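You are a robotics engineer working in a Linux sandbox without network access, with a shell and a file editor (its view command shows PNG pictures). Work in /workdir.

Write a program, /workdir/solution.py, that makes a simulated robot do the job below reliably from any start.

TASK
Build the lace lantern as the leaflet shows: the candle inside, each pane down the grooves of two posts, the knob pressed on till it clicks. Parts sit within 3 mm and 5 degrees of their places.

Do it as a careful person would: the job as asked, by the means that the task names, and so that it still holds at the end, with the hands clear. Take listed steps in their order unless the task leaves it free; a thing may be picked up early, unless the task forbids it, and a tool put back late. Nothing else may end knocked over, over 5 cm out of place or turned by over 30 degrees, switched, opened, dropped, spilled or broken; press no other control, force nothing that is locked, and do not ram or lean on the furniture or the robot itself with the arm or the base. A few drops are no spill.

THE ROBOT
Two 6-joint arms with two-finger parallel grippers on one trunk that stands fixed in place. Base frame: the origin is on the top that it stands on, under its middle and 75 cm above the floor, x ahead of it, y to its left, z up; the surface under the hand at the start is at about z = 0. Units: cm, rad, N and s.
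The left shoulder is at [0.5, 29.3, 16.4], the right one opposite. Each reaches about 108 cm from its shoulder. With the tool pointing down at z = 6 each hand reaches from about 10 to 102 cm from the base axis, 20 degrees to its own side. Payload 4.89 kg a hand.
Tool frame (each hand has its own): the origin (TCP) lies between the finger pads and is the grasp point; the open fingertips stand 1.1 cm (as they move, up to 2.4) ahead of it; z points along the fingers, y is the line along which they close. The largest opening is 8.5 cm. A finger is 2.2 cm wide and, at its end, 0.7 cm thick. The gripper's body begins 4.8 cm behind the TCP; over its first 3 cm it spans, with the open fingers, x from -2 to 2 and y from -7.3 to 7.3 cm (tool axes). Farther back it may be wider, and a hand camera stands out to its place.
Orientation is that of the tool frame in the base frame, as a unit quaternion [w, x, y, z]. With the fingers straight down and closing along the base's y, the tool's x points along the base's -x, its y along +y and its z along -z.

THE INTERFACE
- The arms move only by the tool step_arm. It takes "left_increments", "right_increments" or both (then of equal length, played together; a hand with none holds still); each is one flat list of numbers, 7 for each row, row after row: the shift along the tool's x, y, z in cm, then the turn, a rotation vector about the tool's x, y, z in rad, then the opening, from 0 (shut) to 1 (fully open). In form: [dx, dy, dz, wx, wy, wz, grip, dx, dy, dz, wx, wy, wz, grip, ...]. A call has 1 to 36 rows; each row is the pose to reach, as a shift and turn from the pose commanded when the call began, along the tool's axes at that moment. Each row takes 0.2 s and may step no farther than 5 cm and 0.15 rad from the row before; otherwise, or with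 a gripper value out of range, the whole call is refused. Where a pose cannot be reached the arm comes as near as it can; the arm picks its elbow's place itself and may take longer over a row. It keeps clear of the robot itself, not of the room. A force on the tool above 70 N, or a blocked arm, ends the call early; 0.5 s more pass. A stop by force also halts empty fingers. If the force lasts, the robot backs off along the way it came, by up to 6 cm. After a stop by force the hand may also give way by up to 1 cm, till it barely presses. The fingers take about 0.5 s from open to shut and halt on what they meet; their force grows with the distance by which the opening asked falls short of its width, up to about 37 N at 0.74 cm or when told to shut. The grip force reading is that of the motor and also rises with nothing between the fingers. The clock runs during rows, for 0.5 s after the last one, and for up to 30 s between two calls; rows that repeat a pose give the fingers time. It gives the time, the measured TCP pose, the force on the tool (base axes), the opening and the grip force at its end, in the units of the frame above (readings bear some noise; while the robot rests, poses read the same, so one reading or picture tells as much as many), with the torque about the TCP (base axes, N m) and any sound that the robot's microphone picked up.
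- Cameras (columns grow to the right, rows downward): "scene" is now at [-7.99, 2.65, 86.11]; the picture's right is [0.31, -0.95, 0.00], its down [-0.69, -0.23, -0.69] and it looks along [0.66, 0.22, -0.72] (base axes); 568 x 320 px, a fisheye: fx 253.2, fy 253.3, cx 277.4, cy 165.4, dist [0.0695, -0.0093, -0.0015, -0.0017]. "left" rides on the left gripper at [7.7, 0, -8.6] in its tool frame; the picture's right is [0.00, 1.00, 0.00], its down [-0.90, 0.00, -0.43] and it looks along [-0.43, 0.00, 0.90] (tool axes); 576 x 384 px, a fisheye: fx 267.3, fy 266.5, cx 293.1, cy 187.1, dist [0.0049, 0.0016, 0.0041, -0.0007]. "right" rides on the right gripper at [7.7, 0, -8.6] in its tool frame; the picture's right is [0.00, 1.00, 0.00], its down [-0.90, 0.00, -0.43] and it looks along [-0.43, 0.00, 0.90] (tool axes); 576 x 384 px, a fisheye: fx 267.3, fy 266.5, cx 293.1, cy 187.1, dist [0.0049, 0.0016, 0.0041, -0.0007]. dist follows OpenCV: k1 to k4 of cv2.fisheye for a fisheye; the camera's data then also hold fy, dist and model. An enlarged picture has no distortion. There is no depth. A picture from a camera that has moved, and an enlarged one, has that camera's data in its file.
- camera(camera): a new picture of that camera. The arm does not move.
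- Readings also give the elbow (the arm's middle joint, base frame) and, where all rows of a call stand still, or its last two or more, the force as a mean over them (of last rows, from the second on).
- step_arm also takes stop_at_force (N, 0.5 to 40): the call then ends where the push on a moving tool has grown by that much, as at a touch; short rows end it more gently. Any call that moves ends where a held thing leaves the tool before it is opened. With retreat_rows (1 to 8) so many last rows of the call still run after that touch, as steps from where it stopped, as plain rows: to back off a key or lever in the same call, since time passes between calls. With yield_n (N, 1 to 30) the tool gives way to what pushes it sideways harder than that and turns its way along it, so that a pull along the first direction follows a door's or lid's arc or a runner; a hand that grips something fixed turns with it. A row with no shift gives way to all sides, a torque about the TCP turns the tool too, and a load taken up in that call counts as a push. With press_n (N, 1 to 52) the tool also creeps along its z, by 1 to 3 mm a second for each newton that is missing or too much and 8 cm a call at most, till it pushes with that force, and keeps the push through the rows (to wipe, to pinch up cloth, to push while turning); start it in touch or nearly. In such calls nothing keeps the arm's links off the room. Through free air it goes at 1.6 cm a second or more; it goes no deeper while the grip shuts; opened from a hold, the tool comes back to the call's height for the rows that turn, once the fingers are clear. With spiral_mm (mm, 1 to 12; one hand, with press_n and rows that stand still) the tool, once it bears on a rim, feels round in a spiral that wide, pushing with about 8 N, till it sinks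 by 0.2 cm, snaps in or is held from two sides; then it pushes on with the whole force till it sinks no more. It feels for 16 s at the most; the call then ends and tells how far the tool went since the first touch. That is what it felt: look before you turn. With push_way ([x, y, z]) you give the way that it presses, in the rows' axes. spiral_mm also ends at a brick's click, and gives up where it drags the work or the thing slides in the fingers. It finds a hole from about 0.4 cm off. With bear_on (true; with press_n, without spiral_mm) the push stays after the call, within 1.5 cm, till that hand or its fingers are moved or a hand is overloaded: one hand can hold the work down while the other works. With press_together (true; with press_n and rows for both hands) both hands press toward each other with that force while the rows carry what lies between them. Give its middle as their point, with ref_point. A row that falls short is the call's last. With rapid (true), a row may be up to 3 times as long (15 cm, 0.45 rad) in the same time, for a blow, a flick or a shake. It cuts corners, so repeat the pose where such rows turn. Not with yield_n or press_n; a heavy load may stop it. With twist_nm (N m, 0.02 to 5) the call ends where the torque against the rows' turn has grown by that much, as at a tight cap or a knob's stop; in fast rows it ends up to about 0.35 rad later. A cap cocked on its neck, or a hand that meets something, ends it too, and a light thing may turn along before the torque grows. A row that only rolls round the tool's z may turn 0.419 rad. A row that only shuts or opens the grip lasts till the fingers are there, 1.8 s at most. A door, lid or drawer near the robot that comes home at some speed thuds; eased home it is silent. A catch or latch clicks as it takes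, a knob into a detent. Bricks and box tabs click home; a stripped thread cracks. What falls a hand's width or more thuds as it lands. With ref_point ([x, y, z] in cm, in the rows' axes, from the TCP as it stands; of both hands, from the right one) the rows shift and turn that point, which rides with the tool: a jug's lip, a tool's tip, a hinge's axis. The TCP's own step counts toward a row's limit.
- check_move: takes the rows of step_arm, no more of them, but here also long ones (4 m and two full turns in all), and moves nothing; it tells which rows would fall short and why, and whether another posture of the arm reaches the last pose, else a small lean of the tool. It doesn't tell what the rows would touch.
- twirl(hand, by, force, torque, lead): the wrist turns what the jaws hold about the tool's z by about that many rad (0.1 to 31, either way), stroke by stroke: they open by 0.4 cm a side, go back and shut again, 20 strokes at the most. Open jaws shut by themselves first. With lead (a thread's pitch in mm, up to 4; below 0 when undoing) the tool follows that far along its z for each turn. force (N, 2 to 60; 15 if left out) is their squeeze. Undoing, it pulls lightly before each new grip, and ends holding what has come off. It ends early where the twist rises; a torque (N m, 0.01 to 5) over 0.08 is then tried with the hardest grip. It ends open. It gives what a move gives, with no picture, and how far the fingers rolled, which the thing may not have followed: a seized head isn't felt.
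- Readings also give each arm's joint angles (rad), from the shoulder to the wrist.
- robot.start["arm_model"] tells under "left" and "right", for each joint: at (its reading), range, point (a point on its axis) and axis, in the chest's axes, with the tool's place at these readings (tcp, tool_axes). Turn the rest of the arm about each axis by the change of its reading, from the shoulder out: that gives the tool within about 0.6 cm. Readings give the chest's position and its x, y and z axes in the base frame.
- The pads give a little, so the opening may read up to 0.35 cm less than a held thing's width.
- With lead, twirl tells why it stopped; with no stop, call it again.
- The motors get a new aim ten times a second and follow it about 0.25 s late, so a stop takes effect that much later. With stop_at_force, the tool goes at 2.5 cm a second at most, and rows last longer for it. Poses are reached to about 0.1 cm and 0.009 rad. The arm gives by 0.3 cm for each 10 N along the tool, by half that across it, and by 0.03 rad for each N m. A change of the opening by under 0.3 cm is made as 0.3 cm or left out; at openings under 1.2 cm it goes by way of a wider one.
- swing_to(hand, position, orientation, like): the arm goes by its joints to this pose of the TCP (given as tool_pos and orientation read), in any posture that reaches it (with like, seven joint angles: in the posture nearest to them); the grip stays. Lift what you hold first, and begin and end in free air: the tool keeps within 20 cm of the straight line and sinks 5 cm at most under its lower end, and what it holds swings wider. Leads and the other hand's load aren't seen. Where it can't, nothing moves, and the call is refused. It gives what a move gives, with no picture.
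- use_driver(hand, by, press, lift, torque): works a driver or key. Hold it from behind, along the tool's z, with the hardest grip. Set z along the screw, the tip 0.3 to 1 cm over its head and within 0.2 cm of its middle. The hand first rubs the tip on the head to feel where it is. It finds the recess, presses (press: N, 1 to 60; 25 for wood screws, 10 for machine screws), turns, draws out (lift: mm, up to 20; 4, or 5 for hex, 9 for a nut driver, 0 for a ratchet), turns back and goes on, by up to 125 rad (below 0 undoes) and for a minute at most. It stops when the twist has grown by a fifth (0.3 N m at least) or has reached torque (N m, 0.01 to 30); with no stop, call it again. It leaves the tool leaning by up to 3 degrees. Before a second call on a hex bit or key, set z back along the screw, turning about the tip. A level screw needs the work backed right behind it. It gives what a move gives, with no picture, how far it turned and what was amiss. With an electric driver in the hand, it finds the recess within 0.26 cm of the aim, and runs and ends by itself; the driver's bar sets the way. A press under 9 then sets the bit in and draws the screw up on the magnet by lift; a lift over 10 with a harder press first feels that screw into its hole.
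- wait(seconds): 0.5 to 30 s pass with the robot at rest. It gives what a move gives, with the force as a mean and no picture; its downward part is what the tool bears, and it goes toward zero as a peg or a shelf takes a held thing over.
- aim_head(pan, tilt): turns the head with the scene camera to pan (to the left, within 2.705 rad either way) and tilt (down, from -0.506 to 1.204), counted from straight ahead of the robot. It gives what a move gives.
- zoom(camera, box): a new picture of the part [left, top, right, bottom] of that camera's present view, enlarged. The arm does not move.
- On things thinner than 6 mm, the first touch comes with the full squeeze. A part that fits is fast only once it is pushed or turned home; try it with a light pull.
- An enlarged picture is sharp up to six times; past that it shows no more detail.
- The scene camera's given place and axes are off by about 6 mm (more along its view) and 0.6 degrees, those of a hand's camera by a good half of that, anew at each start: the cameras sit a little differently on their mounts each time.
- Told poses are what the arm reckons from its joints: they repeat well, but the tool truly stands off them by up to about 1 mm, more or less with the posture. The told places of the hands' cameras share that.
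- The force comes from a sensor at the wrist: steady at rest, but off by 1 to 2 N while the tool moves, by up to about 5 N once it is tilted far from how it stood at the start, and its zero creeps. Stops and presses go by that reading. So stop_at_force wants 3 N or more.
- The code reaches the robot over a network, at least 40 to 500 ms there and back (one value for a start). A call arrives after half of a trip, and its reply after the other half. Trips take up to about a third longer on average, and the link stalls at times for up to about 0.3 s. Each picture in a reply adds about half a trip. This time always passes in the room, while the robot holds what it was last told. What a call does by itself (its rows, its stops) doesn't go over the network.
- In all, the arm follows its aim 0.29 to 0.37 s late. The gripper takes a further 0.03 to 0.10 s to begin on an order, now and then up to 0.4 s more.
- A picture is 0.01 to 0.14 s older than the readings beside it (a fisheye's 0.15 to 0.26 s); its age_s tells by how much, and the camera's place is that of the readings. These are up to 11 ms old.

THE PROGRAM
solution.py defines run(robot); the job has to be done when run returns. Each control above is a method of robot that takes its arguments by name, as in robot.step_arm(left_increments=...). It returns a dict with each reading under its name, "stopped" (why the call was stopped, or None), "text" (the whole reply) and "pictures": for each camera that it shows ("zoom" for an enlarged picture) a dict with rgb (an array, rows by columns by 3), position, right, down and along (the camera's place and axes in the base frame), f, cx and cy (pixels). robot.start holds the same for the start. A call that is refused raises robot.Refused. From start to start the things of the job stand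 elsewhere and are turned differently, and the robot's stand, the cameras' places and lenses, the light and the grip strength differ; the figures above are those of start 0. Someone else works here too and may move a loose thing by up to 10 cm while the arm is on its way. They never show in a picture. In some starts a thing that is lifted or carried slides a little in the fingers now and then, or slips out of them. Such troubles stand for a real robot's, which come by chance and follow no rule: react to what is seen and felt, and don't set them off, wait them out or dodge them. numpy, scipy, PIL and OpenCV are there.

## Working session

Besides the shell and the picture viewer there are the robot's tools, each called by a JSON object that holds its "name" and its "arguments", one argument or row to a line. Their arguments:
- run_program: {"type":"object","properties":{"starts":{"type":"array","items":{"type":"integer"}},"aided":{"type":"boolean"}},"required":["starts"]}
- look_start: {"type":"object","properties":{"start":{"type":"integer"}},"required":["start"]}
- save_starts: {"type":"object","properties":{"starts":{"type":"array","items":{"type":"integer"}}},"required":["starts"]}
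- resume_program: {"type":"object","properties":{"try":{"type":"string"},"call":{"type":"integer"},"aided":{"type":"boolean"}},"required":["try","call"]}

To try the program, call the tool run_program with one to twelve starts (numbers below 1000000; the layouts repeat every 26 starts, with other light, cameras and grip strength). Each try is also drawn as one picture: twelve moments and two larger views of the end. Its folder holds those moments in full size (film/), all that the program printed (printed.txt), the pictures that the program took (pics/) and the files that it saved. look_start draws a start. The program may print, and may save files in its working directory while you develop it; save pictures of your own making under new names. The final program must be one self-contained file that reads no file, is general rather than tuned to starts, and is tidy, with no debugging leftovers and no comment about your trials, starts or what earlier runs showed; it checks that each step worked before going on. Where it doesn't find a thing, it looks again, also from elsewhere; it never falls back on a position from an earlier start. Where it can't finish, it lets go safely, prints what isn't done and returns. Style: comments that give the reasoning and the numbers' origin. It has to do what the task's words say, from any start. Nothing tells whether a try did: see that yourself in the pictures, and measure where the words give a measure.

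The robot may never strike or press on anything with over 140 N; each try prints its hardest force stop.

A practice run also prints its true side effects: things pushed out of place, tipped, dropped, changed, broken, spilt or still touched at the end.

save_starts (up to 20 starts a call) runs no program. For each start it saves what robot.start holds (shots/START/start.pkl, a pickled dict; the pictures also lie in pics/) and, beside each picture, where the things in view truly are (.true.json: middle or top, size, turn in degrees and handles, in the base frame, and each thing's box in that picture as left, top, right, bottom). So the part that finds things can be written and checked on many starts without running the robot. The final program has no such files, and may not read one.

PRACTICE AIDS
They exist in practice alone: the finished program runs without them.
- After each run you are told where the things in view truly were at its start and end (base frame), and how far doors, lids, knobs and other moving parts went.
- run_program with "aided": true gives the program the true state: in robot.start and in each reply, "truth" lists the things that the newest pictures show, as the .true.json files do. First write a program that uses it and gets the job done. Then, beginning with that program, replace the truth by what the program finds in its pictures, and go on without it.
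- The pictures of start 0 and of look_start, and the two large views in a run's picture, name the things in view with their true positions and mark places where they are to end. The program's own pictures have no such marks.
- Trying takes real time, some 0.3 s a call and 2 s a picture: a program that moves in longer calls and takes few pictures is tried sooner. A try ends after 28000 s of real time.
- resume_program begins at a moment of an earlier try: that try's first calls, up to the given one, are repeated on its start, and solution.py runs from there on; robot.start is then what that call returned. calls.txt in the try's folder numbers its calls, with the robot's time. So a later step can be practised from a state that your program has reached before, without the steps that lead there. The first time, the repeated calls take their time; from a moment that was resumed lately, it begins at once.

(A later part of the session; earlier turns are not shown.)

```bash
cd /workdir/dev; cat p0_head.py p1_geom.py p2_view.py p3_parts.py
```

```text
"""Builds the lace lantern."""
import contextlib
import copy
import itertools

import cv2
import numpy as np
from numpy.linalg import inv as inverse
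from scipy.spatial.transform import Rotation

# --------------------------------------------------------------------------
# Poses: 4 x 4 matrices, in cm
# --------------------------------------------------------------------------

UP = np.array([0.0, 0.0, 1.0])
QUARTER = np.pi / 2


def pose(position=(0, 0, 0), turn=(0, 0, 0)):
    """The pose at a position, turned by a rotation vector."""
    T = np.eye(4)
    angle = np.linalg.norm(turn)
    if angle > 0:
        T[:3, :3] = cv2.Rodrigues(np.asarray(turn, float))[0]
    T[:3, 3] = position
    return T


def level(x, y, z, yaw=0.0):
    return pose((x, y, z), (0, 0, yaw))


def carry(T, points):
    return np.asarray(points, float) @ T[:3, :3].T + T[:3, 3]


def shifted(T, shift):
    result = T.copy()
    result[:3, 3] += shift
    return result


def turn_of(T):
    return Rotation.from_matrix(T[:3, :3]).as_rotvec()


def yaw_of(T):
    return np.arctan2(T[1, 0], T[0, 0])


def tilt_of(T):
    return np.arccos(np.clip(T[2, 2], -1, 1))


def wrap(angle, period=2 * np.pi):
    return (angle + period / 2) % period - period / 2


def unit(vectors):
    vectors = np.asarray(vectors, float)
    return vectors / np.maximum(np.linalg.norm(vectors, axis=-1, keepdims=True), 1e-12)


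def fingers_down(position, yaw, lean=0.0):
    """Tool pose with the fingers down; its camera is on the side opposite to the heading `yaw`.

    A positive lean turns the fingers, about their closing line, toward the camera's side."""
    return level(*position, yaw) @ pose(turn=(0, np.pi + lean, 0))


# --------------------------------------------------------------------------
# Pictures
# --------------------------------------------------------------------------

class View:
    """A picture with its camera. `told` is the camera's pose as the robot gives it."""

    def __init__(self, picture, mount=np.eye(4)):
        self.rgb = np.asarray(picture["rgb"])
        self.told = np.eye(4)
        axes = np.column_stack([picture["right"], picture["down"], picture["along"]])
        left, _, right = np.linalg.svd(axes)
        self.told[:3, :3], self.told[:3, 3] = left @ right, picture["position"]
        self.focal = np.array([picture["f"], picture.get("fy", picture["f"])], float)
        self.centre = np.array([picture["cx"], picture["cy"]], float)
        self.fisheye = np.asarray(picture["dist"]) if picture.get("model") == "fisheye" else None
        self.size = np.array(self.rgb.shape[1::-1])
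        self.smooth = cv2.GaussianBlur(self.rgb.astype(np.float32), (0, 0), 0.8)
        self.screens, self.table = [], None
        self.remount(mount)

    def remount(self, mount):
        self.camera = self.told @ mount
        self.eye = self.camera[:3, 3]

    def project(self, points):
        local = (np.asarray(points, float) - self.eye) @ self.camera[:3, :3]
        if self.fisheye is None:
            scale = 1 / np.maximum(local[..., 2], 1e-3)
        else:
            radius = np.maximum(np.hypot(local[..., 0], local[..., 1]), 1e-9)
            angle = np.minimum(np.arctan2(radius, local[..., 2]), 1.45)
            scale = self.bent(angle) / radius
        return local[..., :2] * scale[..., None] * self.focal + self.centre

    def bent(self, angle):
        k, square = self.fisheye, angle * angle
        return angle * (1 + square * (k[0] + square * (k[1] + square * (k[2] + square * k[3]))))

    def rays(self, pixels):
        flat = (np.asarray(pixels, float) - self.centre) / self.focal
        if self.fisheye is not None:
            radius = np.maximum(np.linalg.norm(flat, axis=-1), 1e-9)
            angles = np.linspace(0, 1.45, 300)
            flat = flat * (np.tan(np.interp(radius, self.bent(angles), angles)) / radius)[..., None]
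        return unit(np.concatenate([flat, np.ones_like(flat[..., :1])], -1) @ self.camera[:3, :3].T)

    def on_plane(self, pixels, height):
        rays = self.rays(pixels)
        return self.eye + rays * ((height - self.eye[2]) / np.minimum(rays[..., 2], -1e-3))[..., None]

    def holds(self, pixels, border=2):
        return np.all((pixels >= border) & (pixels <= self.size - 1 - border), axis=-1)

    def pixels_per_cm(self, point):
        return self.focal[0] / np.linalg.norm(point - self.eye)

    def shows(self, points, screens=(), grow=0.03):
        """Which points lie in the picture with neither the robot nor one of `screens` before them."""
        shown = self.holds(self.project(points), 3)
        if self.fisheye is not None:
            shown &= unit(points - self.eye) @ self.camera[:3, 2] > 0.55      # the lens's circle ends at 1 rad
        for screen in [*self.screens, *screens]:
            shown[shown] = ~screen.hides(points[shown], self.eye, grow)
        return shown

    def tints(self):
        """Log ratios of red and of blue to green, and the log of green. They are counted from the
        table top's ratios, which cancels the camera's cast."""
        red, green, blue = np.moveaxis(np.log(self.smooth + 4), 2, 0)
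        return red - green - self.table[0], blue - green - self.table[1], green

    def colour(self, name):
        """Where the picture has a colour class."""
        warm, cold, green = self.tints()
        return {"wood": (np.abs(warm) < 0.1) & (np.abs(cold) < 0.12) & (green > np.log(35)),
                "pale": (warm < -0.11) & (warm > -0.38) & (cold > -0.05) & (green > np.log(95)),
                "mint": (warm < -0.37) & (green > np.log(50)) & (cold < 0.32),
                "gold": (cold < -0.22) & (warm < 0.25) & (green > np.log(35)),
                "red": (warm + cold > 0.12) & (warm > -0.08) & (green > np.log(30))}[name]


def sample(image, pixels):
    """Bilinear samples of an image at an array of pixels of any shape."""
    flat = np.asarray(pixels, np.float32).reshape(-1, 2)
    padded = np.zeros((-(-max(len(flat), 1) // 1024) * 1024, 2), np.float32)
    padded[:len(flat)] = flat
    values = cv2.remap(image, padded.reshape(-1, 1024, 2), None, cv2.INTER_LINEAR,
                       borderMode=cv2.BORDER_REPLICATE)
    return values.reshape((-1,) + image.shape[2:])[:len(flat)].reshape(pixels.shape[:-1] + image.shape[2:])


# --------------------------------------------------------------------------
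# Shapes: the edges a part shows and the solids that hide things behind them
# --------------------------------------------------------------------------

class Solid:
    """A convex solid, normals . x <= offsets."""

    def __init__(self, normals, offsets):
        self.normals, self.offsets = np.asarray(normals, float), np.asarray(offsets, float)

    @staticmethod
    def box(low, high):
        return Solid(np.vstack([np.eye(3), -np.eye(3)]), np.r_[high, -np.asarray(low, float)])

    @staticmethod
    def taper(sides, radius0, z0, radius1, z1):
        """A frustum about z; the radii reach to the middles of its sides."""
        angles = 2 * np.pi * np.arange(sides) / sides
        slope = (radius1 - radius0) / (z1 - z0)
        normals = np.c_[np.cos(angles), np.sin(angles), np.full(sides, -slope)] / np.hypot(1, slope)
        offsets = np.full(sides, (radius0 - slope * z0) / np.hypot(1, slope))
        return Solid(np.vstack([normals, UP, -UP]), np.r_[offsets, z1, -z0])

    def moved(self, T):
        normals = self.normals @ T[:3, :3].T
        return Solid(normals, self.offsets + normals @ T[:3, 3])

    def hides(self, points, eye, grow=0.0):
        """Whether the lines from the points to the eye pass through the solid."""
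        room = self.offsets + grow - points @ self.normals.T
        rate = (eye - points) @ self.normals.T
        when = room / np.where(np.abs(rate) < 1e-9, 1e-9, rate)
        enter = np.where(rate < 0, when, 0).max(-1)
        leave = np.where(rate >= 0, when, 1).min(-1)
        return np.maximum(enter, 0) < np.minimum(leave, 1)


class Balls:
    """Spheres that hide things, for the robot's own links."""

    def __init__(self, middles, radii):
        self.middles, self.radii = middles, radii

    def hides(self, points, eye, grow=0.0):
        sight, middles = points - eye, self.middles - eye
        length = np.linalg.norm(sight, axis=1, keepdims=True)
        along = np.clip(sight / length @ middles.T, 0, None)
        nearest = np.minimum(along, length)
        gap = np.sum(middles ** 2, 1) - along ** 2 + (along - nearest) ** 2
        return np.any(gap < (self.radii + grow) ** 2, axis=1)


class Shape:
    def __init__(self):
        self.points, self.tangents = np.zeros((0, 3)), np.zeros((0, 3))
        self.barrels, self.solids = [], []

    def line(self, start, end, step):
        """An edge, sampled away from its ends, where other edges disturb the picture."""
        start, end = np.asarray(start, float), np.asarray(end, float)
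        count = max(2, int(round(np.linalg.norm(end - start) / step)))
        share = (np.arange(count) + 1) / (count + 1)
        self.add(start + share[:, None] * (end - start), np.tile(unit(end - start), (count, 1)))

    def loop(self, corners, step):
        for start, end in zip(corners, np.roll(corners, -1, axis=0)):
            self.line(start, end, step)

    def ring(self, radius, z, count, x=0.0, y=0.0):
        angles = 2 * np.pi * np.arange(count) / count
        cos, sin = np.cos(angles), np.sin(angles)
        self.add(np.c_[x + radius * cos, y + radius * sin, np.full(count, z)], np.c_[-sin, cos, 0 * cos])

    def barrel(self, radius0, z0, radius1, z1, count):
        """A round wall about z: its outline depends on where it is seen from."""
        self.barrels.append((radius0, z0, radius1, z1, count))
        self.solids.append(Solid.taper(20, radius0 * 0.985, z0, radius1 * 0.985, z1))

    def add(self, points, tangents):
        self.points = np.vstack([self.points, points])
        self.tangents = np.vstack([self.tangents, tangents])

    def edges(self, eye):
        """Edge points and directions that the shape itself leaves in view of an eye in its frame."""
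        points, tangents = [self.points], [self.tangents]
        for radius0, z0, radius1, z1, count in self.barrels:
            at_eye = radius0 + (radius1 - radius0) * (eye[2] - z0) / (z1 - z0)
            distance = np.hypot(eye[0], eye[1])
            if abs(at_eye) < distance:
                share = (np.arange(count) + 1) / (count + 1)
                for side in (-1, 1):
                    angle = np.arctan2(eye[1], eye[0]) + side * np.arccos(at_eye / distance)
                    way = np.array([np.cos(angle), np.sin(angle), 0])
                    start, end = radius0 * way + z0 * UP, radius1 * way + z1 * UP
                    points.append(start + share[:, None] * (end - start))
                    tangents.append(np.tile(unit(end - start), (count, 1)))
        points, tangents = np.vstack(points), np.vstack(tangents)
        hidden = np.zeros(len(points), bool)
        for solid in self.solids:
            hidden |= solid.hides(points, eye, -0.01)
        return points[~hidden], tangents[~hidden]


def square(half, z, x=0.0, y=0.0):
    return np.array([[x + half, y + half, z], [x - half, y + half, z],
                     [x - half, y - half, z], [x + half, y - half, z]])


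# --------------------------------------------------------------------------
# Fitting a shape's edges to pictures
# --------------------------------------------------------------------------

def outline(view, shape, T, screens):
    """A shape's edge points in view, their pixels, the edges' directions there, and the share in view."""
    points, tangents = shape.edges(carry(inverse(T), view.eye))
    world = carry(T, points)
    pixels = view.project(world)
    along = view.project(carry(T, points + 0.01 * tangents)) - pixels
    shown = view.shows(world, screens)
    # Edges seen nearly end on have no direction in the picture.
    keep = shown & (np.linalg.norm(along, axis=1) > 0.001 * view.pixels_per_cm(T[:3, 3]))
    return points[keep], pixels[keep], unit(along[keep]), shown.mean()


class Match:
    """For each edge point of a shape in view, the picture's edges across it within `reach` px."""

    def __init__(self, view, shape, T, reach, screens=()):
        self.view = view
        self.points, self.pixels, along, self.share = outline(view, shape, T, screens)
        self.normals = np.c_[-along[:, 1], along[:, 0]]
        steps = np.arange(-np.ceil(reach) - 2, np.ceil(reach) + 2.1, 1.0)
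        across = self.pixels[:, None] + steps[:, None] * self.normals[:, None]
        profile = sum(sample(view.smooth, across + slide * along[:, None]) for slide in (-1.5, 0, 1.5)) / 3
        slope = np.linalg.norm(profile[:, 2:] - profile[:, :-2], axis=2) / 2
        before, middle, after = slope[:, :-2], slope[:, 1:-1], slope[:, 2:]
        peak = (middle >= before) & (middle > after) & (middle > FAINTEST_EDGE)
        self.offsets = steps[2:-2] + 0.5 * (before - after) / np.minimum(before - 2 * middle + after, -1e-6) * peak
        self.strength = np.where(peak, middle / (middle + CLEAR_EDGE), 0)

    def shift(self, T):
        """How far, across the edges, the points have moved in the picture at another pose."""
        return np.sum((self.view.project(carry(T, self.points)) - self.pixels) * self.normals, axis=1)

    def misfit(self, T, spread):
        """Distance to each point's likeliest edge, and the weight that this pairing deserves."""
        gaps = self.shift(T)[:, None] - self.offsets
        likely = self.strength / (1 + (gaps / spread) ** 2) ** 2
        best = np.arange(len(gaps)), likely.argmax(axis=1)
        return gaps[best], likely[best]


FAINTEST_EDGE = 2.0     # grey levels per px; grain and wood pattern mostly stay below this
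CLEAR_EDGE = 6.0        # an edge this steep gets half of the full weight


def settle(matches, place, start, slack, spread, rounds=6):
    """Gauss-Newton on the numbers x, with a prior of width `slack` about 0.

    place(x) gives the shape's pose for every match. Returns x and its covariance."""
    x, slack = np.array(start, float), np.asarray(slack, float)
    free = np.flatnonzero(slack > 0)
    for _ in range(rounds):
        poses = place(x)
        pairs = [m.misfit(T, spread) for m, T in zip(matches, poses)]
        gaps, weights = (np.concatenate(column) for column in zip(*pairs))
        here = np.concatenate([m.shift(T) for m, T in zip(matches, poses)])
        columns = []
        for index in free:
            nudged = x.copy()
            nudged[index] += 1e-4
            columns.append((np.concatenate([m.shift(T) for m, T in zip(matches, place(nudged))]) - here) / 1e-4)
        J = np.column_stack(columns)
        weights = weights / spread ** 2
        information = J.T @ (J * weights[:, None]) + np.diag(slack[free] ** -2.0)
        x[free] -= np.linalg.solve(information, J.T @ (weights * gaps) + x[free] / slack[free] ** 2)
    place(x)
    doubt = np.zeros(len(x))
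    doubt[free] = np.sqrt(np.diag(np.linalg.inv(information)))
    return x, doubt


# --------------------------------------------------------------------------
# The kit. Sizes are in cm, measured in enlarged pictures of the parts. Each
# part's frame has its origin in the middle of its underside, with z up.
# --------------------------------------------------------------------------

PITCH = 5.2             # sockets, panes and frame holes lie this far from the lantern's axis
BASE_TOP = 2.2
POST_TOP = 14.2         # over the table, with the post in its socket


def circle(radius, z, count=12):
    angles = 2 * np.pi * (np.arange(count) + 0.5) / count
    return np.c_[radius * np.cos(angles), radius * np.sin(angles), np.full(count, z)]


def base_shape():
    shape = Shape()
    shape.loop(square(7.5, BASE_TOP), 0.5)
    for x, y, _ in square(PITCH, 0):
        shape.loop(square(0.615, BASE_TOP - 0.11, x, y), 0.4)       # throat, under the chamfer
    shape.solids.append(Solid.box([-7.5, -7.5, 0], [7.5, 7.5, BASE_TOP - 0.12]))
    return shape


def cup_shape():
    shape = Shape()
    shape.ring(2.4, 1.7, 48)
    shape.ring(2.1, 1.7, 16)
    shape.ring(2.4, 0.0, 24)
    shape.barrel(2.4, 0.0, 2.4, 1.7, 3)
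    return shape


def candle_shape():
    shape = Shape()
    shape.ring(1.9, 4.4, 40)
    shape.ring(1.9, 0.0, 24)
    shape.barrel(1.9, 0.0, 1.9, 4.4, 8)
    shape.barrel(0.45, 5.1, 0.08, 6.4, 3)                           # the flame
    return shape


def post_shape():
    """The grooves face +x and +y: 0.4 wide, 0.5 deep, flaring to 0.77 at the top."""
    shape = Shape()
    half, mouth, floor, foot, top = 0.9, 0.385, 0.4, 1.5, 13.5
    outline = [(-half, -half), (half, -half), (half, -mouth), (floor, -mouth), (floor, mouth), (half, mouth),
               (half, half), (mouth, half), (mouth, floor), (-mouth, floor), (-mouth, half), (-half, half)]
    shape.loop(np.array([(x, y, top) for x, y in outline]), 0.2)
    shape.loop(square(half, foot), 0.4)
    for corner in square(half, foot):
        shape.line(corner, corner + (top - foot) * UP, 1.0)
    for side in (-0.2, 0.2):
        shape.line((half, side, foot), (half, side, top - 0.7), 1.5)
        shape.line((side, half, foot), (side, half, top - 0.7), 1.5)
    shape.solids += [Solid.box([-half, -half, foot], [half, half, top]), Solid.taper(8, 0.37, top, 0.25, 14.6)]
    return shape


def pane_shape():
    shape = Shape()
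    half, thick, top, bevel = 4.75, 0.15, 11.95, 0.35
    for y in (-thick, thick):
        shape.line((bevel - half, y, top), (half - bevel, y, top), 0.45)
        for x in (-half, half):
            shape.line((x, y, bevel), (x, y, top - bevel), 1.0)
    for side in (-1, 1):
        for x, z in ((half - bevel, top), (half, top - bevel), (half, bevel)):
            shape.line((side * x, -thick, z), (side * x, thick, z), 0.1)
    shape.solids += [Solid.box([-half, -thick, bevel], [half, thick, top - bevel]),
                     Solid.box([bevel - half, -thick, 0], [half - bevel, thick, top])]
    return shape


def frame_shape():
    shape = Shape()
    shape.loop(square(6.5, 1.2), 0.6)
    shape.loop(square(3.9, 1.2), 0.6)
    shape.loop(square(6.5, 0.0), 1.5)
    for quarter in range(4):
        turned = level(0, 0, 0, quarter * QUARTER)
        shape.ring(0.62, 1.2, 6, *carry(turned, (PITCH, PITCH, 0))[:2])
        shape.solids.append(Solid.box([3.9, -6.5, 0], [6.5, 6.5, 1.2]).moved(turned))
    return shape


def roof_shape():
    """A plug 0.9 tall under the eaves fits the frame's window; the collar carries the knob's pin."""
    shape = Shape()
    shape.loop(square(6.0, 1.3), 0.5)
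    shape.loop(square(6.0, 0.9), 1.5)
    shape.loop(square(3.82, 0.9), 1.0)
    shape.loop(square(3.62, 0.0), 1.0)
    for eave, ridge in zip(square(6.0, 1.3), square(1.6, 4.1)):
        shape.line(eave, ridge, 1.2)
    shape.ring(1.3, 6.0, 20)
    shape.barrel(1.3, 4.1, 1.3, 6.0, 3)
    shape.barrel(0.3, 6.0, 0.3, 6.8, 2)
    shape.solids += [Solid.taper(4, 3.62, 0.0, 3.82, 0.9), Solid.taper(4, 6.0, 0.9, 6.0, 1.3),
                     Solid.taper(4, 6.0, 1.3, 1.6, 4.1)]
    return shape


def knob_shape():
    shape = Shape()
    shape.ring(1.38, 2.6, 36)
    shape.ring(1.38, 1.4, 36)
    shape.ring(0.8, 0.0, 12)
    shape.barrel(1.38, 1.4, 1.38, 2.6, 4)
    shape.barrel(1.38, 2.6, 0.53, 3.13, 2)
    shape.barrel(0.8, 0.0, 0.8, 1.4, 3)
    return shape


def board_shape():
    shape = Shape()
    shape.loop(square(6.0, 2.2), 1.0)
    for x, y, _ in square(3.0, 0):
        shape.loop(square(0.615, 2.09, x, y), 0.4)
    shape.solids.append(Solid.box([-6, -6, 0], [6, 6, 2.08]))
    return shape


RACK_SLOTS = (-6.75, -2.25, 2.25, 6.75)


def rack_shape():
    shape = Shape()
    shape.loop(square(1, 3.0) * (4, 9, 1), 1.0)
    for y, side in itertools.product(RACK_SLOTS, (-0.2, 0.2)):
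        shape.line((-4, y + side, 3), (4, y + side, 3), 1.6)
    shape.solids.append(Solid.box([-4, -9, 0], [4, 9, 3]))
    return shape


def pads_shape():
    """The finger pads as the hand's camera sees them at the full opening, in the tool frame."""
    shape = Shape()
    half, rubber, tip, root = 4.26, 0.16, 1.04, -2.71
    for side in (-1, 1):
        shape.line((1.097, side * (half + rubber), tip - 0.5), (1.097, side * (half + rubber), root), 0.15)
        shape.line((-1.097, side * half, tip - 0.5), (-1.097, side * half, root), 0.15)
        shape.line((-0.7, side * half, tip), (0.7, side * half, tip), 0.1)
        shape.line((1.097, side * (half + rubber), root), (1.097, side * (half + 0.67), root), 0.06)
        shape.line((-1.097, side * half, root), (-1.097, side * (half + 0.25), root), 0.06)
    return shape


LEAFLET_FACE = pose((0, -9.8, 0.5), (np.radians(60), 0, 0))         # an A3 sheet leaning back on a stand


def leaflet_shape():
    shape = Shape()
    shape.loop(carry(LEAFLET_FACE, [(-21, 0, 0), (21, 0, 0), (21, 30, 0), (-21, 30, 0)]), 1.2)
    shape.solids.append(Solid.box([-21, 0, -0.3], [21, 30, 0]).moved(LEAFLET_FACE))
    return shape


def block(low, high, T=np.eye(4)):
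    """A box for clearance checks: its middle's pose and its half sizes."""
    low, high = np.asarray(low, float), np.asarray(high, float)
    return T @ pose((low + high) / 2), (high - low) / 2


def column(half, z0, z1):
    return block((-half, -half, z0), (half, half, z1))


class Kind:
    """What is known of one kind of thing.

    colour: its colour class; period: the yaw after which it looks the same (0 if round);
    skin: points on it that show that colour; halo: points just off it, which don't;
    blocks: boxes around it; holds: the kind and the poses of the parts that stand in it."""

    def __init__(self, name, shape, colour, period, skin, halo, blocks, holds=(None, ())):
        self.name, self.shape, self.colour, self.period = name, shape, colour, period
        self.skin, self.halo = np.reshape(skin, (-1, 3)), np.reshape(halo, (-1, 3))
        self.blocks, self.holds = blocks, holds
        # Points at most 2.5 cm apart that fill its boxes.
        self.points = np.vstack([carry(T, list(itertools.product(*(np.linspace(-h, h, 2 + int(h / 1.25)) for h in half))))
                                 for T, half in blocks])
        self.height = self.points[:, 2].max()


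class Piece:
    """One thing on the table. While it stands in a `holder` (the board, the rack or the lantern's base),
    `place` is its proper pose in that holder's frame."""

    def __init__(self, kind, T):
        self.kind, self.T = kind, T
        self.holder = self.place = None
        self.astray = False         # it has left the fingers or its place, and T no longer holds

    def seat(self, holder, place):
        self.holder, self.place, self.T = holder, place, holder.T @ place

    def built_in(self):
        return self.holder is not None and self.holder.kind is BASE

    def stands(self):
        """Whether it stands upright on the table, rather than lying as it fell."""
        return tilt_of(self.T) < 0.06 and self.T[2, 3] < 0.7

    def lies_at(self, T):
        """Whether it is within the job's 3 mm and 5 degrees of a pose; a round part may be turned about its axis."""
        off = inverse(T) @ self.T
        turn = np.linalg.norm(turn_of(off)) if self.kind.period else tilt_of(off)
        return np.linalg.norm(self.middle() - carry(T, self.kind.height / 2 * UP)) < 0.3 and turn < np.radians(5)

    def middle(self):
        return carry(self.T, self.kind.height / 2 * UP)

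    def solids(self):
        return [solid.moved(self.T) for solid in self.kind.shape.solids]

    def blocks(self):
        return [(self.T @ T, half) for T, half in self.kind.blocks]

    def points(self):
        return carry(self.T, self.kind.points)


BASE = Kind("base", base_shape(), "pale", QUARTER,
            np.vstack([circle(4.0, 2.2, 8), square(6.7, 2.2), circle(6.7, 2.2, 12)]),
            np.vstack([circle(11.5, 2.2), square(9, 2.2)]), [column(7.5, 0, 2.2)])
CUP = Kind("cup", cup_shape(), "gold", 0, np.vstack([circle(2.1, 1.7), circle(1, 1, 4)]), circle(3.9, 1.0),
           [column(2.4, 0, 1.7)])
CANDLE = Kind("candle", candle_shape(), "pale", 0, np.vstack([circle(1.4, 4.4, 8), circle(1.2, 2, 6)]),
              circle(3.8, 2.5), [column(1.9, 0, 4.4), column(0.5, 4.4, 6.4)])
POST = Kind("post", post_shape(), "mint", QUARTER, [(0, 0, z) for z in (4, 6.5, 9, 11.5)], [],
            [column(0.9, 1.5, 13.5), column(0.6, 0, 14.65)])
PANE = Kind("pane", pane_shape(), "red", np.pi,
            [(x, 0, z) for x in (-4.2, 0, 4.2) for z in (10.6, 11.5)] + [(-4.2, 0, 6), (4.2, 0, 6)], [],
            [block((-4.75, -0.15, 0), (4.75, 0.15, 11.95))])
FRAME = Kind("frame", frame_shape(), "mint", QUARTER,
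             [carry(level(0, 0, 0, k * QUARTER), [(5.2, y, 1.2) for y in (-3.6, -1.2, 1.2, 3.6)]) for k in range(4)],
             np.vstack([circle(2.5, 1.2, 6), circle(10, 1.2, 8)]),
             [block((3.9, -6.5, 0), (6.5, 6.5, 1.2), level(0, 0, 0, k * QUARTER)) for k in range(4)])
ROOF = Kind("roof", roof_shape(), "pale", QUARTER,
            np.vstack([circle(3.0, 3.0, 6), circle(5.2, 1.7, 8), square(5.2, 1.7)]),
            np.vstack([circle(9.5, 1.3), square(7.2, 1.3)]),
            [column(6.0, 0, 2.0), column(4.9, 0, 3.0), column(3.3, 0, 3.6), column(2.4, 0, 4.1),
             column(1.3, 0, 6.0), column(0.3, 0, 7.0)])
KNOB = Kind("knob", knob_shape(), "gold", 0, np.vstack([circle(1.0, 2.2, 8), circle(0.4, 2.8, 3)]), circle(2.8, 1.8),
            [column(0.8, 0, 1.4), column(1.4, 1.4, 3.13)])
BOARD = Kind("post board", board_shape(), "mint", QUARTER, [], [(0, 0, 7), *circle(7.5, 7, 8)],
             [column(6, 0, 2.2)], (POST, [level(x, y, 0.7) for x, y, _ in square(3, 0)]))
RACK = Kind("pane rack", rack_shape(), "red", np.pi, [], square(1, 11.5) * (6.5, 8, 1),
            [block((-4, -9, 0), (4, 9, 3))], (PANE, [level(0, y, 0.6) for y in RACK_SLOTS]))
PADS = Kind("finger pads", pads_shape(), None, 0, [], [], [block((-1.1, -5, -2.7), (1.1, 5, 1.1))])
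LEAFLET = Kind("leaflet", leaflet_shape(), "pale", 2 * np.pi,
               carry(LEAFLET_FACE, [(x, y, 0) for x in (-19, -9, 0, 9, 19) for y in (2, 10, 26)]),
               [(x, -13, 0) for x in (-18, -9, 0, 9, 18)] + [(-24, -8, 0), (24, -8, 0)],
               [block((-21, 0, -4), (21, 30, 0), LEAFLET_FACE), block((-21, 2, 0), (21, 10, 22))])
```

```bash
cd /workdir/dev; cat p4_reach.py p6_arm.py
```

```text
# --------------------------------------------------------------------------
# Reach and clearance. The controller doesn't keep the arms off the room, so
# every move is first tried on this model. Lengths follow the robot's arm_model.
# --------------------------------------------------------------------------

UPPER_ARM, FOREARM, WRIST, HAND = 42.5, 39.2, 10.0, 24.2
SHOULDER_IN, ELBOW_IN, WRIST_IN = 13.8, 0.7, 13.4       # sideways offsets, toward the trunk
SHOULDER_SWEEP = 21.8                                   # the shoulder's cap circles this far out
# The joints' ranges less a reserve, and short of the stretched elbow and the folded wrist.
JOINT_LOW = np.array([-2.9, -1.0, 0.3, -1.1, 0.35, -2.95])
JOINT_HIGH = np.array([2.9, 1.9, 2.8, 4.7, 2.79, 2.95])
LEVERS = np.array([25, 20, 15, 8, 8, 4])                # checks per rad of each joint: one every 2 to 3 cm
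LINK_RADII = np.array([6.0, 5.5, 6.0, 4.3, 4.3, 4.3, 4.3])
LINK_SPHERES = (4, 8, 4, 9, 4, 3, 5)
FULL_OPENING = 8.52
LINK_MARGIN = 1.2       # covers the links' estimated thickness and a first sighting's error
SELF_MARGIN = 3.2       # as much as check_move wants between the open hand and its own arm
TRAVEL_MARGIN = 2.0     # the hand lags its aim at speed and cuts corners by about 1 cm


def fingertip(width):
    """How far the tips stand ahead of the TCP: they swing on links 5.7 cm long."""
    return 2.4 - 5.7 * (1 - np.sqrt(1 - (width / 11.4 - 0.1) ** 2))


def hand_spheres(*widths):
    """Rows of x, y, z, radius in the tool frame: the camera, then pads and finger links at these openings."""
    spheres = [(7.7, 0, -10.0, 2.8), (4.5, 0, -12.0, 2.8)]
    for width, side in itertools.product(widths, (-1, 1)):
        tip, half = fingertip(width), width / 2
        spheres += [(x, side * (half + radius), tip - back, radius)
                    for x in (-0.65, 0.65) for back, radius in ((0.45, 0.45), (1.7, 0.5), (3.0, 0.65))]
        spheres += [(0, side * (half + 1.6), tip - 5.2, 1.7), (0, side * (4.2 + 0.15 * width), -7.0, 2.1)]
    return np.array(spheres)


class Boxes:
    """Obstacles: boxes, each with a pose, half sizes and a rounding radius."""

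    def __init__(self, blocks):
        self.axes = np.hstack([b[0][:3, :3] for b in blocks]).astype(np.float32)
        self.middles = np.concatenate([b[0][:3, 3] @ b[0][:3, :3] for b in blocks]).astype(np.float32)
        self.halves = np.concatenate([b[1] for b in blocks]).astype(np.float32)
        self.roundings = np.array([b[2] if len(b) > 2 else 0 for b in blocks], np.float32)

    def distances(self, points):
        outside = np.abs(points.reshape(-1, 3).astype(np.float32) @ self.axes - self.middles) - self.halves
        outside = np.maximum(outside, 0) ** 2
        distances = np.sqrt(outside[:, 0::3] + outside[:, 1::3] + outside[:, 2::3]) - self.roundings
        return distances.reshape(points.shape[:-1] + (-1,))


def rod(start, end, radius):
    along = unit(end - start)
    across = unit(np.cross(along, np.eye(3)[np.abs(along).argmin()]))
    T = pose((start + end) / 2)
    T[:3, :3] = np.column_stack([across, np.cross(along, across), along])
    return T, np.array([0, 0, np.linalg.norm(end - start) / 2]), radius


def between(T0, T1, count):
    """Poses on the straight way from one pose to another, both included."""
    turn, shift = turn_of(inverse(T0) @ T1), T1[:3, 3] - T0[:3, 3]
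    return np.array([shifted(T0 @ pose(turn=share * turn), share * shift) for share in np.linspace(0, 1, count)])


class Linkage:
    """One arm's six joints, in the posture that it starts in: elbow up, hand below the wrist."""

    def __init__(self, side, root):
        self.side, self.root = side, np.asarray(root, float)
        self.foot = rod(self.root * (1, 1, 0), self.root + UP, 7.0)

    def plane(self, heading):
        cos, sin = np.cos(heading), np.sin(heading)
        return np.stack([cos, sin, 0 * cos], -1), self.side * np.stack([-sin, cos, 0 * cos], -1)

    def joints(self, poses, least=0.0):
        """Joint rows for tool poses, or None if one is out of reach or has less leeway than `least`."""
        poses = np.reshape(poses, (-1, 4, 4))
        x, z = poses[:, :3, 0], poses[:, :3, 2]
        wrist = poses[:, :3, 3] - HAND * z - self.root
        radius = np.hypot(wrist[:, 0], wrist[:, 1])
        if radius.min() < WRIST_IN:
            return None
        heading = np.arctan2(wrist[:, 1], wrist[:, 0]) - self.side * np.arcsin(WRIST_IN / radius)
        ahead, inward = self.plane(heading)
        link = unit(self.side * np.cross(z, inward))
        out, up = np.sum((wrist - WRIST * link) * ahead, 1), wrist[:, 2] - WRIST * link[:, 2]
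        elbow = np.arccos(np.clip((out ** 2 + up ** 2 - UPPER_ARM ** 2 - FOREARM ** 2) / (2 * UPPER_ARM * FOREARM), -1, 1))
        lean = np.arctan2(out, up) - np.arctan2(FOREARM * np.sin(elbow), UPPER_ARM + FOREARM * np.cos(elbow))
        dip = np.arctan2(-link[:, 2], np.sum(link * ahead, 1))
        roll = self.side * np.arctan2(np.sum(np.cross(x, link) * z, 1), -np.sum(link * x, 1))
        q = np.column_stack([wrap(self.side * heading), lean, elbow, lean + elbow - dip,
                             np.arccos(np.clip(np.sum(z * inward, 1), -1, 1)), roll])
        return q if self.leeway(q) > least and np.abs(np.diff(q, axis=0)).max(initial=0) < 1.5 else None

    @staticmethod
    def leeway(q):
        """About how many rad joint rows keep within their ranges, and the wrist 10 cm ahead of the shoulder's
        axis: over that axis, the controller may flip the arm into another posture."""
        _, lean, elbow, pitch = np.reshape(q, (-1, 6)).T[:4]
        ahead = UPPER_ARM * np.sin(lean) + FOREARM * np.sin(lean + elbow) + WRIST * np.cos(lean + elbow - pitch)
        return min(np.min(q - JOINT_LOW), np.min(JOINT_HIGH - q), (ahead.min() - 10) / UPPER_ARM)

    def retreat(self, q, T):
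        """Joint rows on the straight way from a posture to a pose, or None. They may use up a little of the reserve."""
        (here,), _ = self.chain(q)
        count = 2 + int(np.linalg.norm((T - here)[:3, 3]) / 2)
        return self.joints(between(here, T, count), min(self.leeway(q), 0) - 0.05)

    def chain(self, q):
        """Tool poses for joint rows, and the two ends of each link."""
        turn, lean, elbow, pitch, swivel, roll = np.reshape(q, (-1, 6)).T[:, :, None]
        ahead, inward = self.plane(self.side * turn[:, 0])
        knee = self.root + UPPER_ARM * (np.sin(lean) * ahead + np.cos(lean) * UP)
        cuff = knee + FOREARM * (np.sin(lean + elbow) * ahead + np.cos(lean + elbow) * UP)
        dip = lean + elbow - pitch
        link = np.cos(dip) * ahead - np.sin(dip) * UP
        z = np.cos(swivel) * inward - np.sin(swivel) * (np.sin(dip) * ahead + np.cos(dip) * UP)
        x = -np.cos(roll) * link - self.side * np.sin(roll) * np.cross(z, link)
        wrist = cuff + WRIST_IN * inward + WRIST * link
        poses = np.tile(np.eye(4), (len(z), 1, 1))
        poses[:, :3] = np.stack([x, np.cross(z, x), z, wrist + HAND * z], -1)
        cap = (SHOULDER_SWEEP - LINK_RADII[0]) * inward
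        links = [(self.root + 0 * cap, self.root + cap), (self.root + SHOULDER_IN * inward, knee + SHOULDER_IN * inward),
                 (knee + cap, knee), (knee + ELBOW_IN * inward, cuff + ELBOW_IN * inward),
                 (cuff - inward, cuff + WRIST_IN * inward), (wrist - (WRIST + 2.5) * link, wrist),
                 (wrist - 3 * z, wrist + (HAND - 10) * z)]
        return poses, np.array(links)

    def spheres(self, q, hand):
        """Middles (for each joint row) and radii of the spheres that fill the links and `hand`."""
        poses, links = self.chain(q)
        middles = [start[:, None] + np.linspace(0, 1, count)[:, None] * (end - start)[:, None]
                   for (start, end), count in zip(links, LINK_SPHERES)]
        middles.append(hand[:, :3] @ poses[:, :3, :3].transpose(0, 2, 1) + poses[:, None, :3, 3])
        return np.concatenate(middles, 1), np.r_[np.repeat(LINK_RADII, LINK_SPHERES), hand[:, 3]]

    def blocks(self, q):
        """The arm as an obstacle."""
        (T,), links = self.chain(q)
        return ([rod(start[0], end[0], radius) for (start, end), radius in zip(links, LINK_RADII)] +
                [block((-2, -7.3, -8), (2, 7.3, 2.4), T), block((0, -2.8, -14), (10.5, 2.8, -7), T)])


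class Clearance:
    """How an arm fits among obstacles, with its hand opened to `widths` and the points `load` in it."""

    def __init__(self, linkage, blocks, widths, margin, load=np.zeros((0, 3))):
        self.linkage, self.boxes, self.foot = linkage, Boxes(blocks), Boxes([linkage.foot])
        real = np.vstack([hand_spheres(*widths), np.c_[load, np.zeros(len(load))]])
        # The controller reckons with wide open fingers, so their spheres follow; they only count against the arm.
        self.hand = np.vstack([real, hand_spheres(FULL_OPENING)[2:]])
        self.bulky = sum(LINK_SPHERES) + 2                          # links and camera, before the fingers
        self.wanted = np.r_[np.full(self.bulky, max(LINK_MARGIN, margin - 0.5)), np.full(len(real) - 2, margin),
                            np.full(len(self.hand) - len(real), -99)]

    def spare(self, q):
        """For each joint row, the room beyond the margin between each sphere and each obstacle."""
        middles, radii = self.linkage.spheres(q, self.hand)
        room = self.boxes.distances(middles) - (radii + self.wanted)[:, None]
        # From the last link on, the arm can also meet its own foot, shoulder and upper arm.
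        inner, outer = sum(LINK_SPHERES[:2]), sum(LINK_SPHERES[:-1])
        own = np.linalg.norm(middles[:, outer:, None] - middles[:, None, :inner], axis=3) - radii[:inner]
        own = np.concatenate([own, self.foot.distances(middles[:, outer:])], 2).min(2) - radii[outer:] - SELF_MARGIN
        return np.dstack([room, np.pad(own, ((0, 0), (outer, 0)), constant_values=99)])

    def rating(self, poses):
        """What it costs to work at these poses, and their joint rows: tight spots and joints near their ends count."""
        q = self.linkage.joints(poses)
        if q is None:
            return np.inf, None
        spare = self.spare(q).min(axis=(0, 2))
        room = spare[:self.bulky].min()
        if spare[self.bulky:].min() < 0 or room < -0.6:
            return np.inf, None
        strain = np.maximum(0.3 - np.minimum(q - JOINT_LOW, JOINT_HIGH - q).min(0), 0).sum()
        return max(2 - room, 0) ** 2 + 6 * strain, q

    def passes(self, rows):
        """Whether joint rows keep the margins, or at least come no closer to anything than the first row."""
        spare = self.spare(rows)
        return np.all(spare >= np.minimum(spare[0], 0) - 0.1)

    def route(self, start, goal, detours=400):
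        """Legs of joint rows from one posture to another, or None.

        Where either end is closer to a thing than the margin, the way may be just as close to it."""
        allowed = np.minimum(self.spare(np.array([start, goal])).min(0), 0) - 0.1
        least = min(self.linkage.leeway(start), 0) - 0.05

        def clear(leg):
            return (leg is not None and self.linkage.leeway(leg) > least and
                    all(np.all(self.spare(rows) >= allowed) for rows in (leg[::5], leg)))

        def swing(q0, q1):
            return np.linspace(q0, q1, 2 + int(np.abs(q1 - q0) @ LEVERS))

        def rise(q, height):
            (T,), _ = self.linkage.chain(q)
            climb = height - T[2, 3]
            return q[None] if climb < 0.5 else self.linkage.retreat(q, shifted(T, climb * UP))

        def branch(tree, via):
            """Joins a posture to a tree, which lists a rise and the stops from there to each of its postures."""
            for first, stops in sorted(tree, key=lambda node: np.abs(node[1][-1] - via) @ LEVERS)[:3]:
                if clear(swing(stops[-1], via)):
                    tree.append((first, [*stops, via]))
                    return tree[-1]
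            return None

        def taut(stops):
            """Legs through as few of the stops as will do."""
            far = next((n for n in range(len(stops) - 1, 1, -1) if clear(swing(stops[0], stops[n]))), 1)
            return [swing(stops[0], stops[far])] + (taut(stops[far:]) if far < len(stops) - 1 else [])

        out, back = [], []
        for height in (0, 14, 20, 26, 31, 36, 42, 48):
            first, last = rise(start, height), rise(goal, height)
            if clear(first) and clear(last) and clear(swing(first[-1], last[-1])):
                return [first, swing(first[-1], last[-1]), last[::-1]]
            for tree, leg in ((out, first), (back, last)):
                if clear(leg) and not (tree and len(leg) == 1):
                    tree.append((leg, [leg[-1]]))
        # Else trees grow from both ends, by stops ever farther off the direct way, till they meet.
        chance = np.random.default_rng(0)
        for attempt in range(detours if out and back else 0):
            first, last = (tree[chance.integers(len(tree))][1][-1] for tree in (out, back))
            wide = min(attempt / 40, 1)
            turn, lean, elbow, roll = chance.uniform((-wide, -0.6, -0.5, -wide), (wide, 0.3, 0.5, wide))
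            via = first + chance.uniform(-0.2, 1.2, 6) * (last - first) + (turn, lean, elbow, lean + elbow, 0, roll)
            via = np.clip(via, JOINT_LOW, JOINT_HIGH)
            if 20 < self.linkage.chain(via)[0][0, 2, 3] < 55 and clear(via[None]):
                there, onward = branch(out, via), branch(back, via)
                if there and onward:
                    return [there[0], *taut(there[1] + onward[1][-2::-1]), onward[0][::-1]]
        return None


# --------------------------------------------------------------------------
# The robot: arms and cameras
# --------------------------------------------------------------------------

class Trouble(Exception):
    """A step didn't go as planned; the robot looks again and has another go."""


class Stuck(Exception):
    """The job can't go on."""


# The camera mast between the arms: foot, bracket, leaning pole, head, and the stretch that elbows must give a wide berth.
MAST = [rod(np.zeros(3), 6 * UP, 4.6), block((-10, -2.8, 6), (7.4, 2.8, 11.5)),
        rod(np.array([0.0, 0, 11]), np.array([-10.0, 0, 83]), 4.5), rod(np.array([-9.0, 0, 83]), np.array([-9.0, 0, 88]), 9.0),
        rod(np.array([-7.0, 0, 38]), np.array([-9.0, 0, 56]), 7.0)]


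class Arm:
    def __init__(self, robot, name):
        self.robot, self.name = robot, name
        root = np.add(robot.start["chest position"], robot.start["arm_model"][name]["point"][0])
        self.linkage = Linkage(1 if name == "right" else -1, root)
        self.note(robot.start)
        self.aim = self.T                   # the pose last commanded, from which rows are counted
        self.opening = self.width           # the opening asked of the fingers
        self.load, self.hold = None, None   # the piece in the hand and its pose in the tool frame
        self.grasp = self.first_hold = self.held_width = self.partner = self.camera = None
        self.heard = ""                     # sounds picked up during its moves

    def note(self, reply):
        w, x, y, z = reply[self.name + "_orientation"]
        self.T = pose(reply[self.name + "_tool_pos"], Rotation.from_quat([x, y, z, w]).as_rotvec())
        self.q = np.delete(reply[self.name + "_joint angles"], 2)
        self.width = reply[self.name + "_width"]
        self.force = np.array(reply[self.name + "_contact_force"])
        self.reply = reply

    def rows(self, poses):
        grip = min(self.opening / FULL_OPENING, 1.0)
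        steps = [inverse(self.aim) @ T for T in poses]
        return {self.name + "_increments": [float(v) for T in steps for v in (*T[:3, 3], *turn_of(T), grip)]}

    def play(self, poses, checked=False, **options):
        """Runs one row for each pose. Returns why the robot stopped short, if it did."""
        poses = list(poses)
        while poses:
            # A call takes 36 rows, and its turns have to stay under half a turn.
            turned = np.cumsum([0] + [np.linalg.norm(turn_of(inverse(a) @ b)) for a, b in zip(poses, poses[1:36])])
            count = int(np.sum(turned < 2.8))
            try:
                if checked and not self.can(poses[:count]):
                    raise Trouble(f"the {self.name} arm can't take that way")
                self.note(self.robot.step_arm(**self.rows(poses[:count]), **options))
            except self.robot.Refused as refusal:
                raise Trouble(f"a move was refused ({refusal})") from None
            self.reckon([self.aim, *poses[:count]])
            self.heard += f" {self.reply.get('heard', '')}"
            if self.load:
                self.mind_load()
            if self.reply["stopped"]:
                return self.reply["stopped"]
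            poses = poses[count:]
        return None

    def mind_load(self):
        """Keeps track of the part in the hand. If it slips out, the fingers may yet catch a thin tip on its top."""
        piece = self.load
        piece.T = self.T @ self.hold
        if self.width > 0.6 * self.held_width and "left the tool" not in (self.reply["stopped"] or ""):
            return
        self.note(self.robot.wait(seconds=1.0))
        print(f"   slipped, width {self.width}")
        if self.width < 0.15:
            piece.astray, self.load = True, None
            raise Trouble(f"the {piece.kind.name} left the fingers")
        if self.width < 0.6 * self.held_width:
            # The kit's tips are about 1 cm tall; the next look at the hand measures how far it has really sunk.
            sunk = piece.points()[:, 2].max() - carry(self.T, fingertip(self.width) * UP)[2] - 0.8
            piece.T, self.held_width = shifted(piece.T, -sunk * UP), self.width
            self.hold = inverse(self.T) @ piece.T
        raise Trouble(f"the {piece.kind.name} has slid in the fingers")

    def reckon(self, poses):
        """Keeps track of the commanded pose. The tool comes to rest within 1 mm of it, now on this side
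        and now on that, so a single reading only nudges the estimate."""
        if self.reply["stopped"]:
            way = np.vstack([between(a, b, 12) for a, b in zip(poses, poses[1:])])
            poses = [way[np.linalg.norm(way[:, :3, 3] - self.T[:3, 3], axis=1).argmin()]]
        off = inverse(poses[-1]) @ self.T
        near = np.linalg.norm(off[:3, 3]) < 0.3 and np.linalg.norm(turn_of(off)) < 0.02
        reset = "now the measured" in (self.reply["stopped"] or "")
        self.aim = between(poses[-1], self.T, 6)[1] if near and not reset else self.T

    def follow(self, legs):
        """Travels along legs of joint rows, easing into and out of each."""
        pace, poses = 3.5 if self.load else 4.5, []
        for leg in legs:
            way = self.linkage.chain(leg)[0]
            # Rows needed: within the limits of 5 cm and 0.15 rad, and with no joint turning much faster.
            effort = np.cumsum([0] + [max(np.linalg.norm(b[:3, 3] - a[:3, 3]) / pace,
                                          np.linalg.norm(turn_of(inverse(a) @ b)) / 0.135, np.abs(turn).max() / 0.16)
                                      for a, b, turn in zip(way, way[1:], np.diff(leg, axis=0))])
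            if effort[-1] > 0.01:
                count = int(np.ceil(effort[-1])) + 2
                speed = np.minimum(np.minimum(np.arange(count, 0, -1), np.arange(count) + 1) / 3, 1)
                marks = np.cumsum(speed) / speed.sum() * effort[-1]
                poses += list(self.linkage.chain(np.column_stack([np.interp(marks, effort, j) for j in leg.T]))[0])
        if poses:
            self.expect(self.play(poses, checked=True), poses[-1])

    def can(self, poses):
        """Whether the controller, which also keeps the robot clear of itself, would follow these poses."""
        rows = self.rows(poses)
        turns = np.reshape(rows[self.name + "_increments"], (-1, 7))[:, 3:6]
        jumps = np.flatnonzero(np.linalg.norm(np.diff(turns, axis=0), axis=1) > 3)
        rows = self.rows(poses[:jumps[0] + 1]) if len(jumps) else rows
        return "fall short" not in self.robot.check_move(**rows)["text"]

    def expect(self, stopped, T):
        if stopped or np.linalg.norm(self.T[:3, 3] - T[:3, 3]) > 1.5:
            raise Trouble(f"the {self.name} arm stopped short ({stopped})")

    def line(self, T, pace):
        move = inverse(self.aim) @ T
        rows = max(np.linalg.norm(move[:3, 3]) / pace, np.linalg.norm(turn_of(move)) / 0.08)
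        return list(between(self.aim, T, 2 + int(rows))[1:])

    def go(self, T, pace=2.0):
        """A straight move, at `pace` cm a row, and a row at rest for the arm to settle."""
        self.expect(self.play(self.line(T, pace) + [T]), T)

    def feel(self, T, force, pace):
        """A straight move that ends at a touch. Returns whether it did."""
        return bool(self.play(self.line(T, pace), stop_at_force=force))

    def grip(self, opening):
        self.opening = opening
        self.play([self.aim])

    def screens(self):
        """The arm as it hides things from another camera."""
        middles, radii = self.linkage.spheres(self.q, hand_spheres(self.width))
        feet = [self.linkage.root * (1, 1, share) for share in (0, 0.3, 0.6, 1.1)]
        return Balls(np.vstack([middles[0], feet]), np.r_[radii + 0.5, np.full(4, 7.4)])

    def own_screens(self):
        """The arm as it hides things from its own camera: its inner links, the palm, and each finger's pad and links."""
        balls, tip, half = self.screens(), fingertip(self.width), self.width / 2
        inner = np.r_[:sum(LINK_SPHERES[:3]), -4:0]
        screens = [Balls(balls.middles[inner], balls.radii[inner]), Solid.box((-2, -4, -9), (1.5, 4, -5.3)).moved(self.T)]
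        for T in (self.T, self.T @ pose(turn=(0, 0, np.pi))):
            screens += [Solid.box((-1.15, half + 0.03, tip - 3.9), (1.15, half + 1.1, tip + 0.05)).moved(T),
                        Solid.box((-2.0, half + 0.3, -9), (2.0, 7.5, tip - 3.6)).moved(T)]
        return screens


class Camera:
    """The head's camera, or that of `arm`."""

    def __init__(self, robot, name, arms, arm=None):
        self.robot, self.name, self.arms, self.arm = robot, name, arms, arm
        self.mount = np.eye(4)      # how it truly sits, from how it is told to
        self.trust = 0.0            # how well that explains the pictures of the fingers, from 0 to 1
        self.in_tool = inverse(arm.T) @ View(robot.start["pictures"][name]).told if arm else None
        self.table = None
        self.wide = self.dress(robot.start["pictures"][name])
        self.table = self.wide.table = table_colour(self.wide)

    def dress(self, picture):
        if self.arm:
            # The told places of tool and camera each err by 1 mm with the posture, but the two are fixed together.
            picture = {**picture, "position": (self.arm.T @ self.in_tool)[:3, 3]}
        view = View(picture, self.mount)
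        view.table = self.table
        view.screens = [arm.screens() for arm in self.arms if arm is not self.arm]
        view.screens += self.arm.own_screens() if self.arm else []
        view.screens += [Balls(np.linspace((0, 0, 0), (-8, 0, 66), 16), np.full(16, 4.6)),
                         Solid.box((-10, -2.8, 6), (7.4, 2.8, 11.5))]
        return view

    def picture(self):
        self.wide = self.dress(self.robot.camera(camera=self.name)["pictures"][self.name])
        return self.wide

    def lens(self, T):
        """The wide view's geometry with the tool at T."""
        self.wide.told = T @ self.in_tool
        self.wide.remount(self.mount)
        return self.wide

    def zoom(self, points, margin):
        """An enlarged picture of these points, with `margin` cm around them."""
        wide = self.lens(self.arm.T) if self.arm else self.wide
        pixels = wide.project(points)
        edge = margin * wide.pixels_per_cm(points.mean(0)) + 6
        middle = np.clip((pixels.min(0) + pixels.max(0)) / 2, 48, wide.size - 48)
        # Under 96 px, a box is enlarged beyond the six times that add detail.
        half = np.clip((pixels.max(0) - pixels.min(0)) / 2 + edge, 48, 230)
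        box = np.r_[np.maximum(middle - half, 0), np.minimum(middle + half, wide.size)]
        return self.robot.zoom(camera=self.name, box=[int(v) for v in box])["pictures"]["zoom"]

    def enlarge(self, points, margin):
        return self.dress(self.zoom(points, margin))

    def calibrate(self):
        """Finds how a hand's camera truly sits, from pictures of the wide open fingers.

        It is told only within some 4 mm, and sockets take a post from 1.5 mm off."""
        T, pads = self.arm.T, Piece(PADS, self.arm.T)
        both = View(self.zoom(pads.points(), 0.3))
        locate([pads], both, T, (0.9, 0.9, 0.9, 0, 0, 0), (), (0, 0, 0, 0.01, 0.01, 0.01))
        self.mount = inverse(both.told) @ T @ inverse(pads.T) @ both.told
        points = PADS.shape.points
        views = [View(self.zoom(carry(T, points[side * points[:, 1] > 0]), 0.4)) for side in (-1, 1)]

        def place(x):
            for view in views:
                view.remount(pose(x[:3], x[3:]))
            return [T, T]

        x = np.r_[self.mount[:3, 3], turn_of(self.mount)]
        for spread in (4, 2, 1):
            place(x)
            matches = [Match(view, PADS.shape, T, 2 * spread + 2) for view in views]
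            x, _ = settle(matches, place, x, [0.5] * 3 + [0.01] * 3, spread)
        self.mount = pose(x[:3], x[3:])
        self.trust = min(match.misfit(T, 2.0)[1].mean() for match in matches)
```

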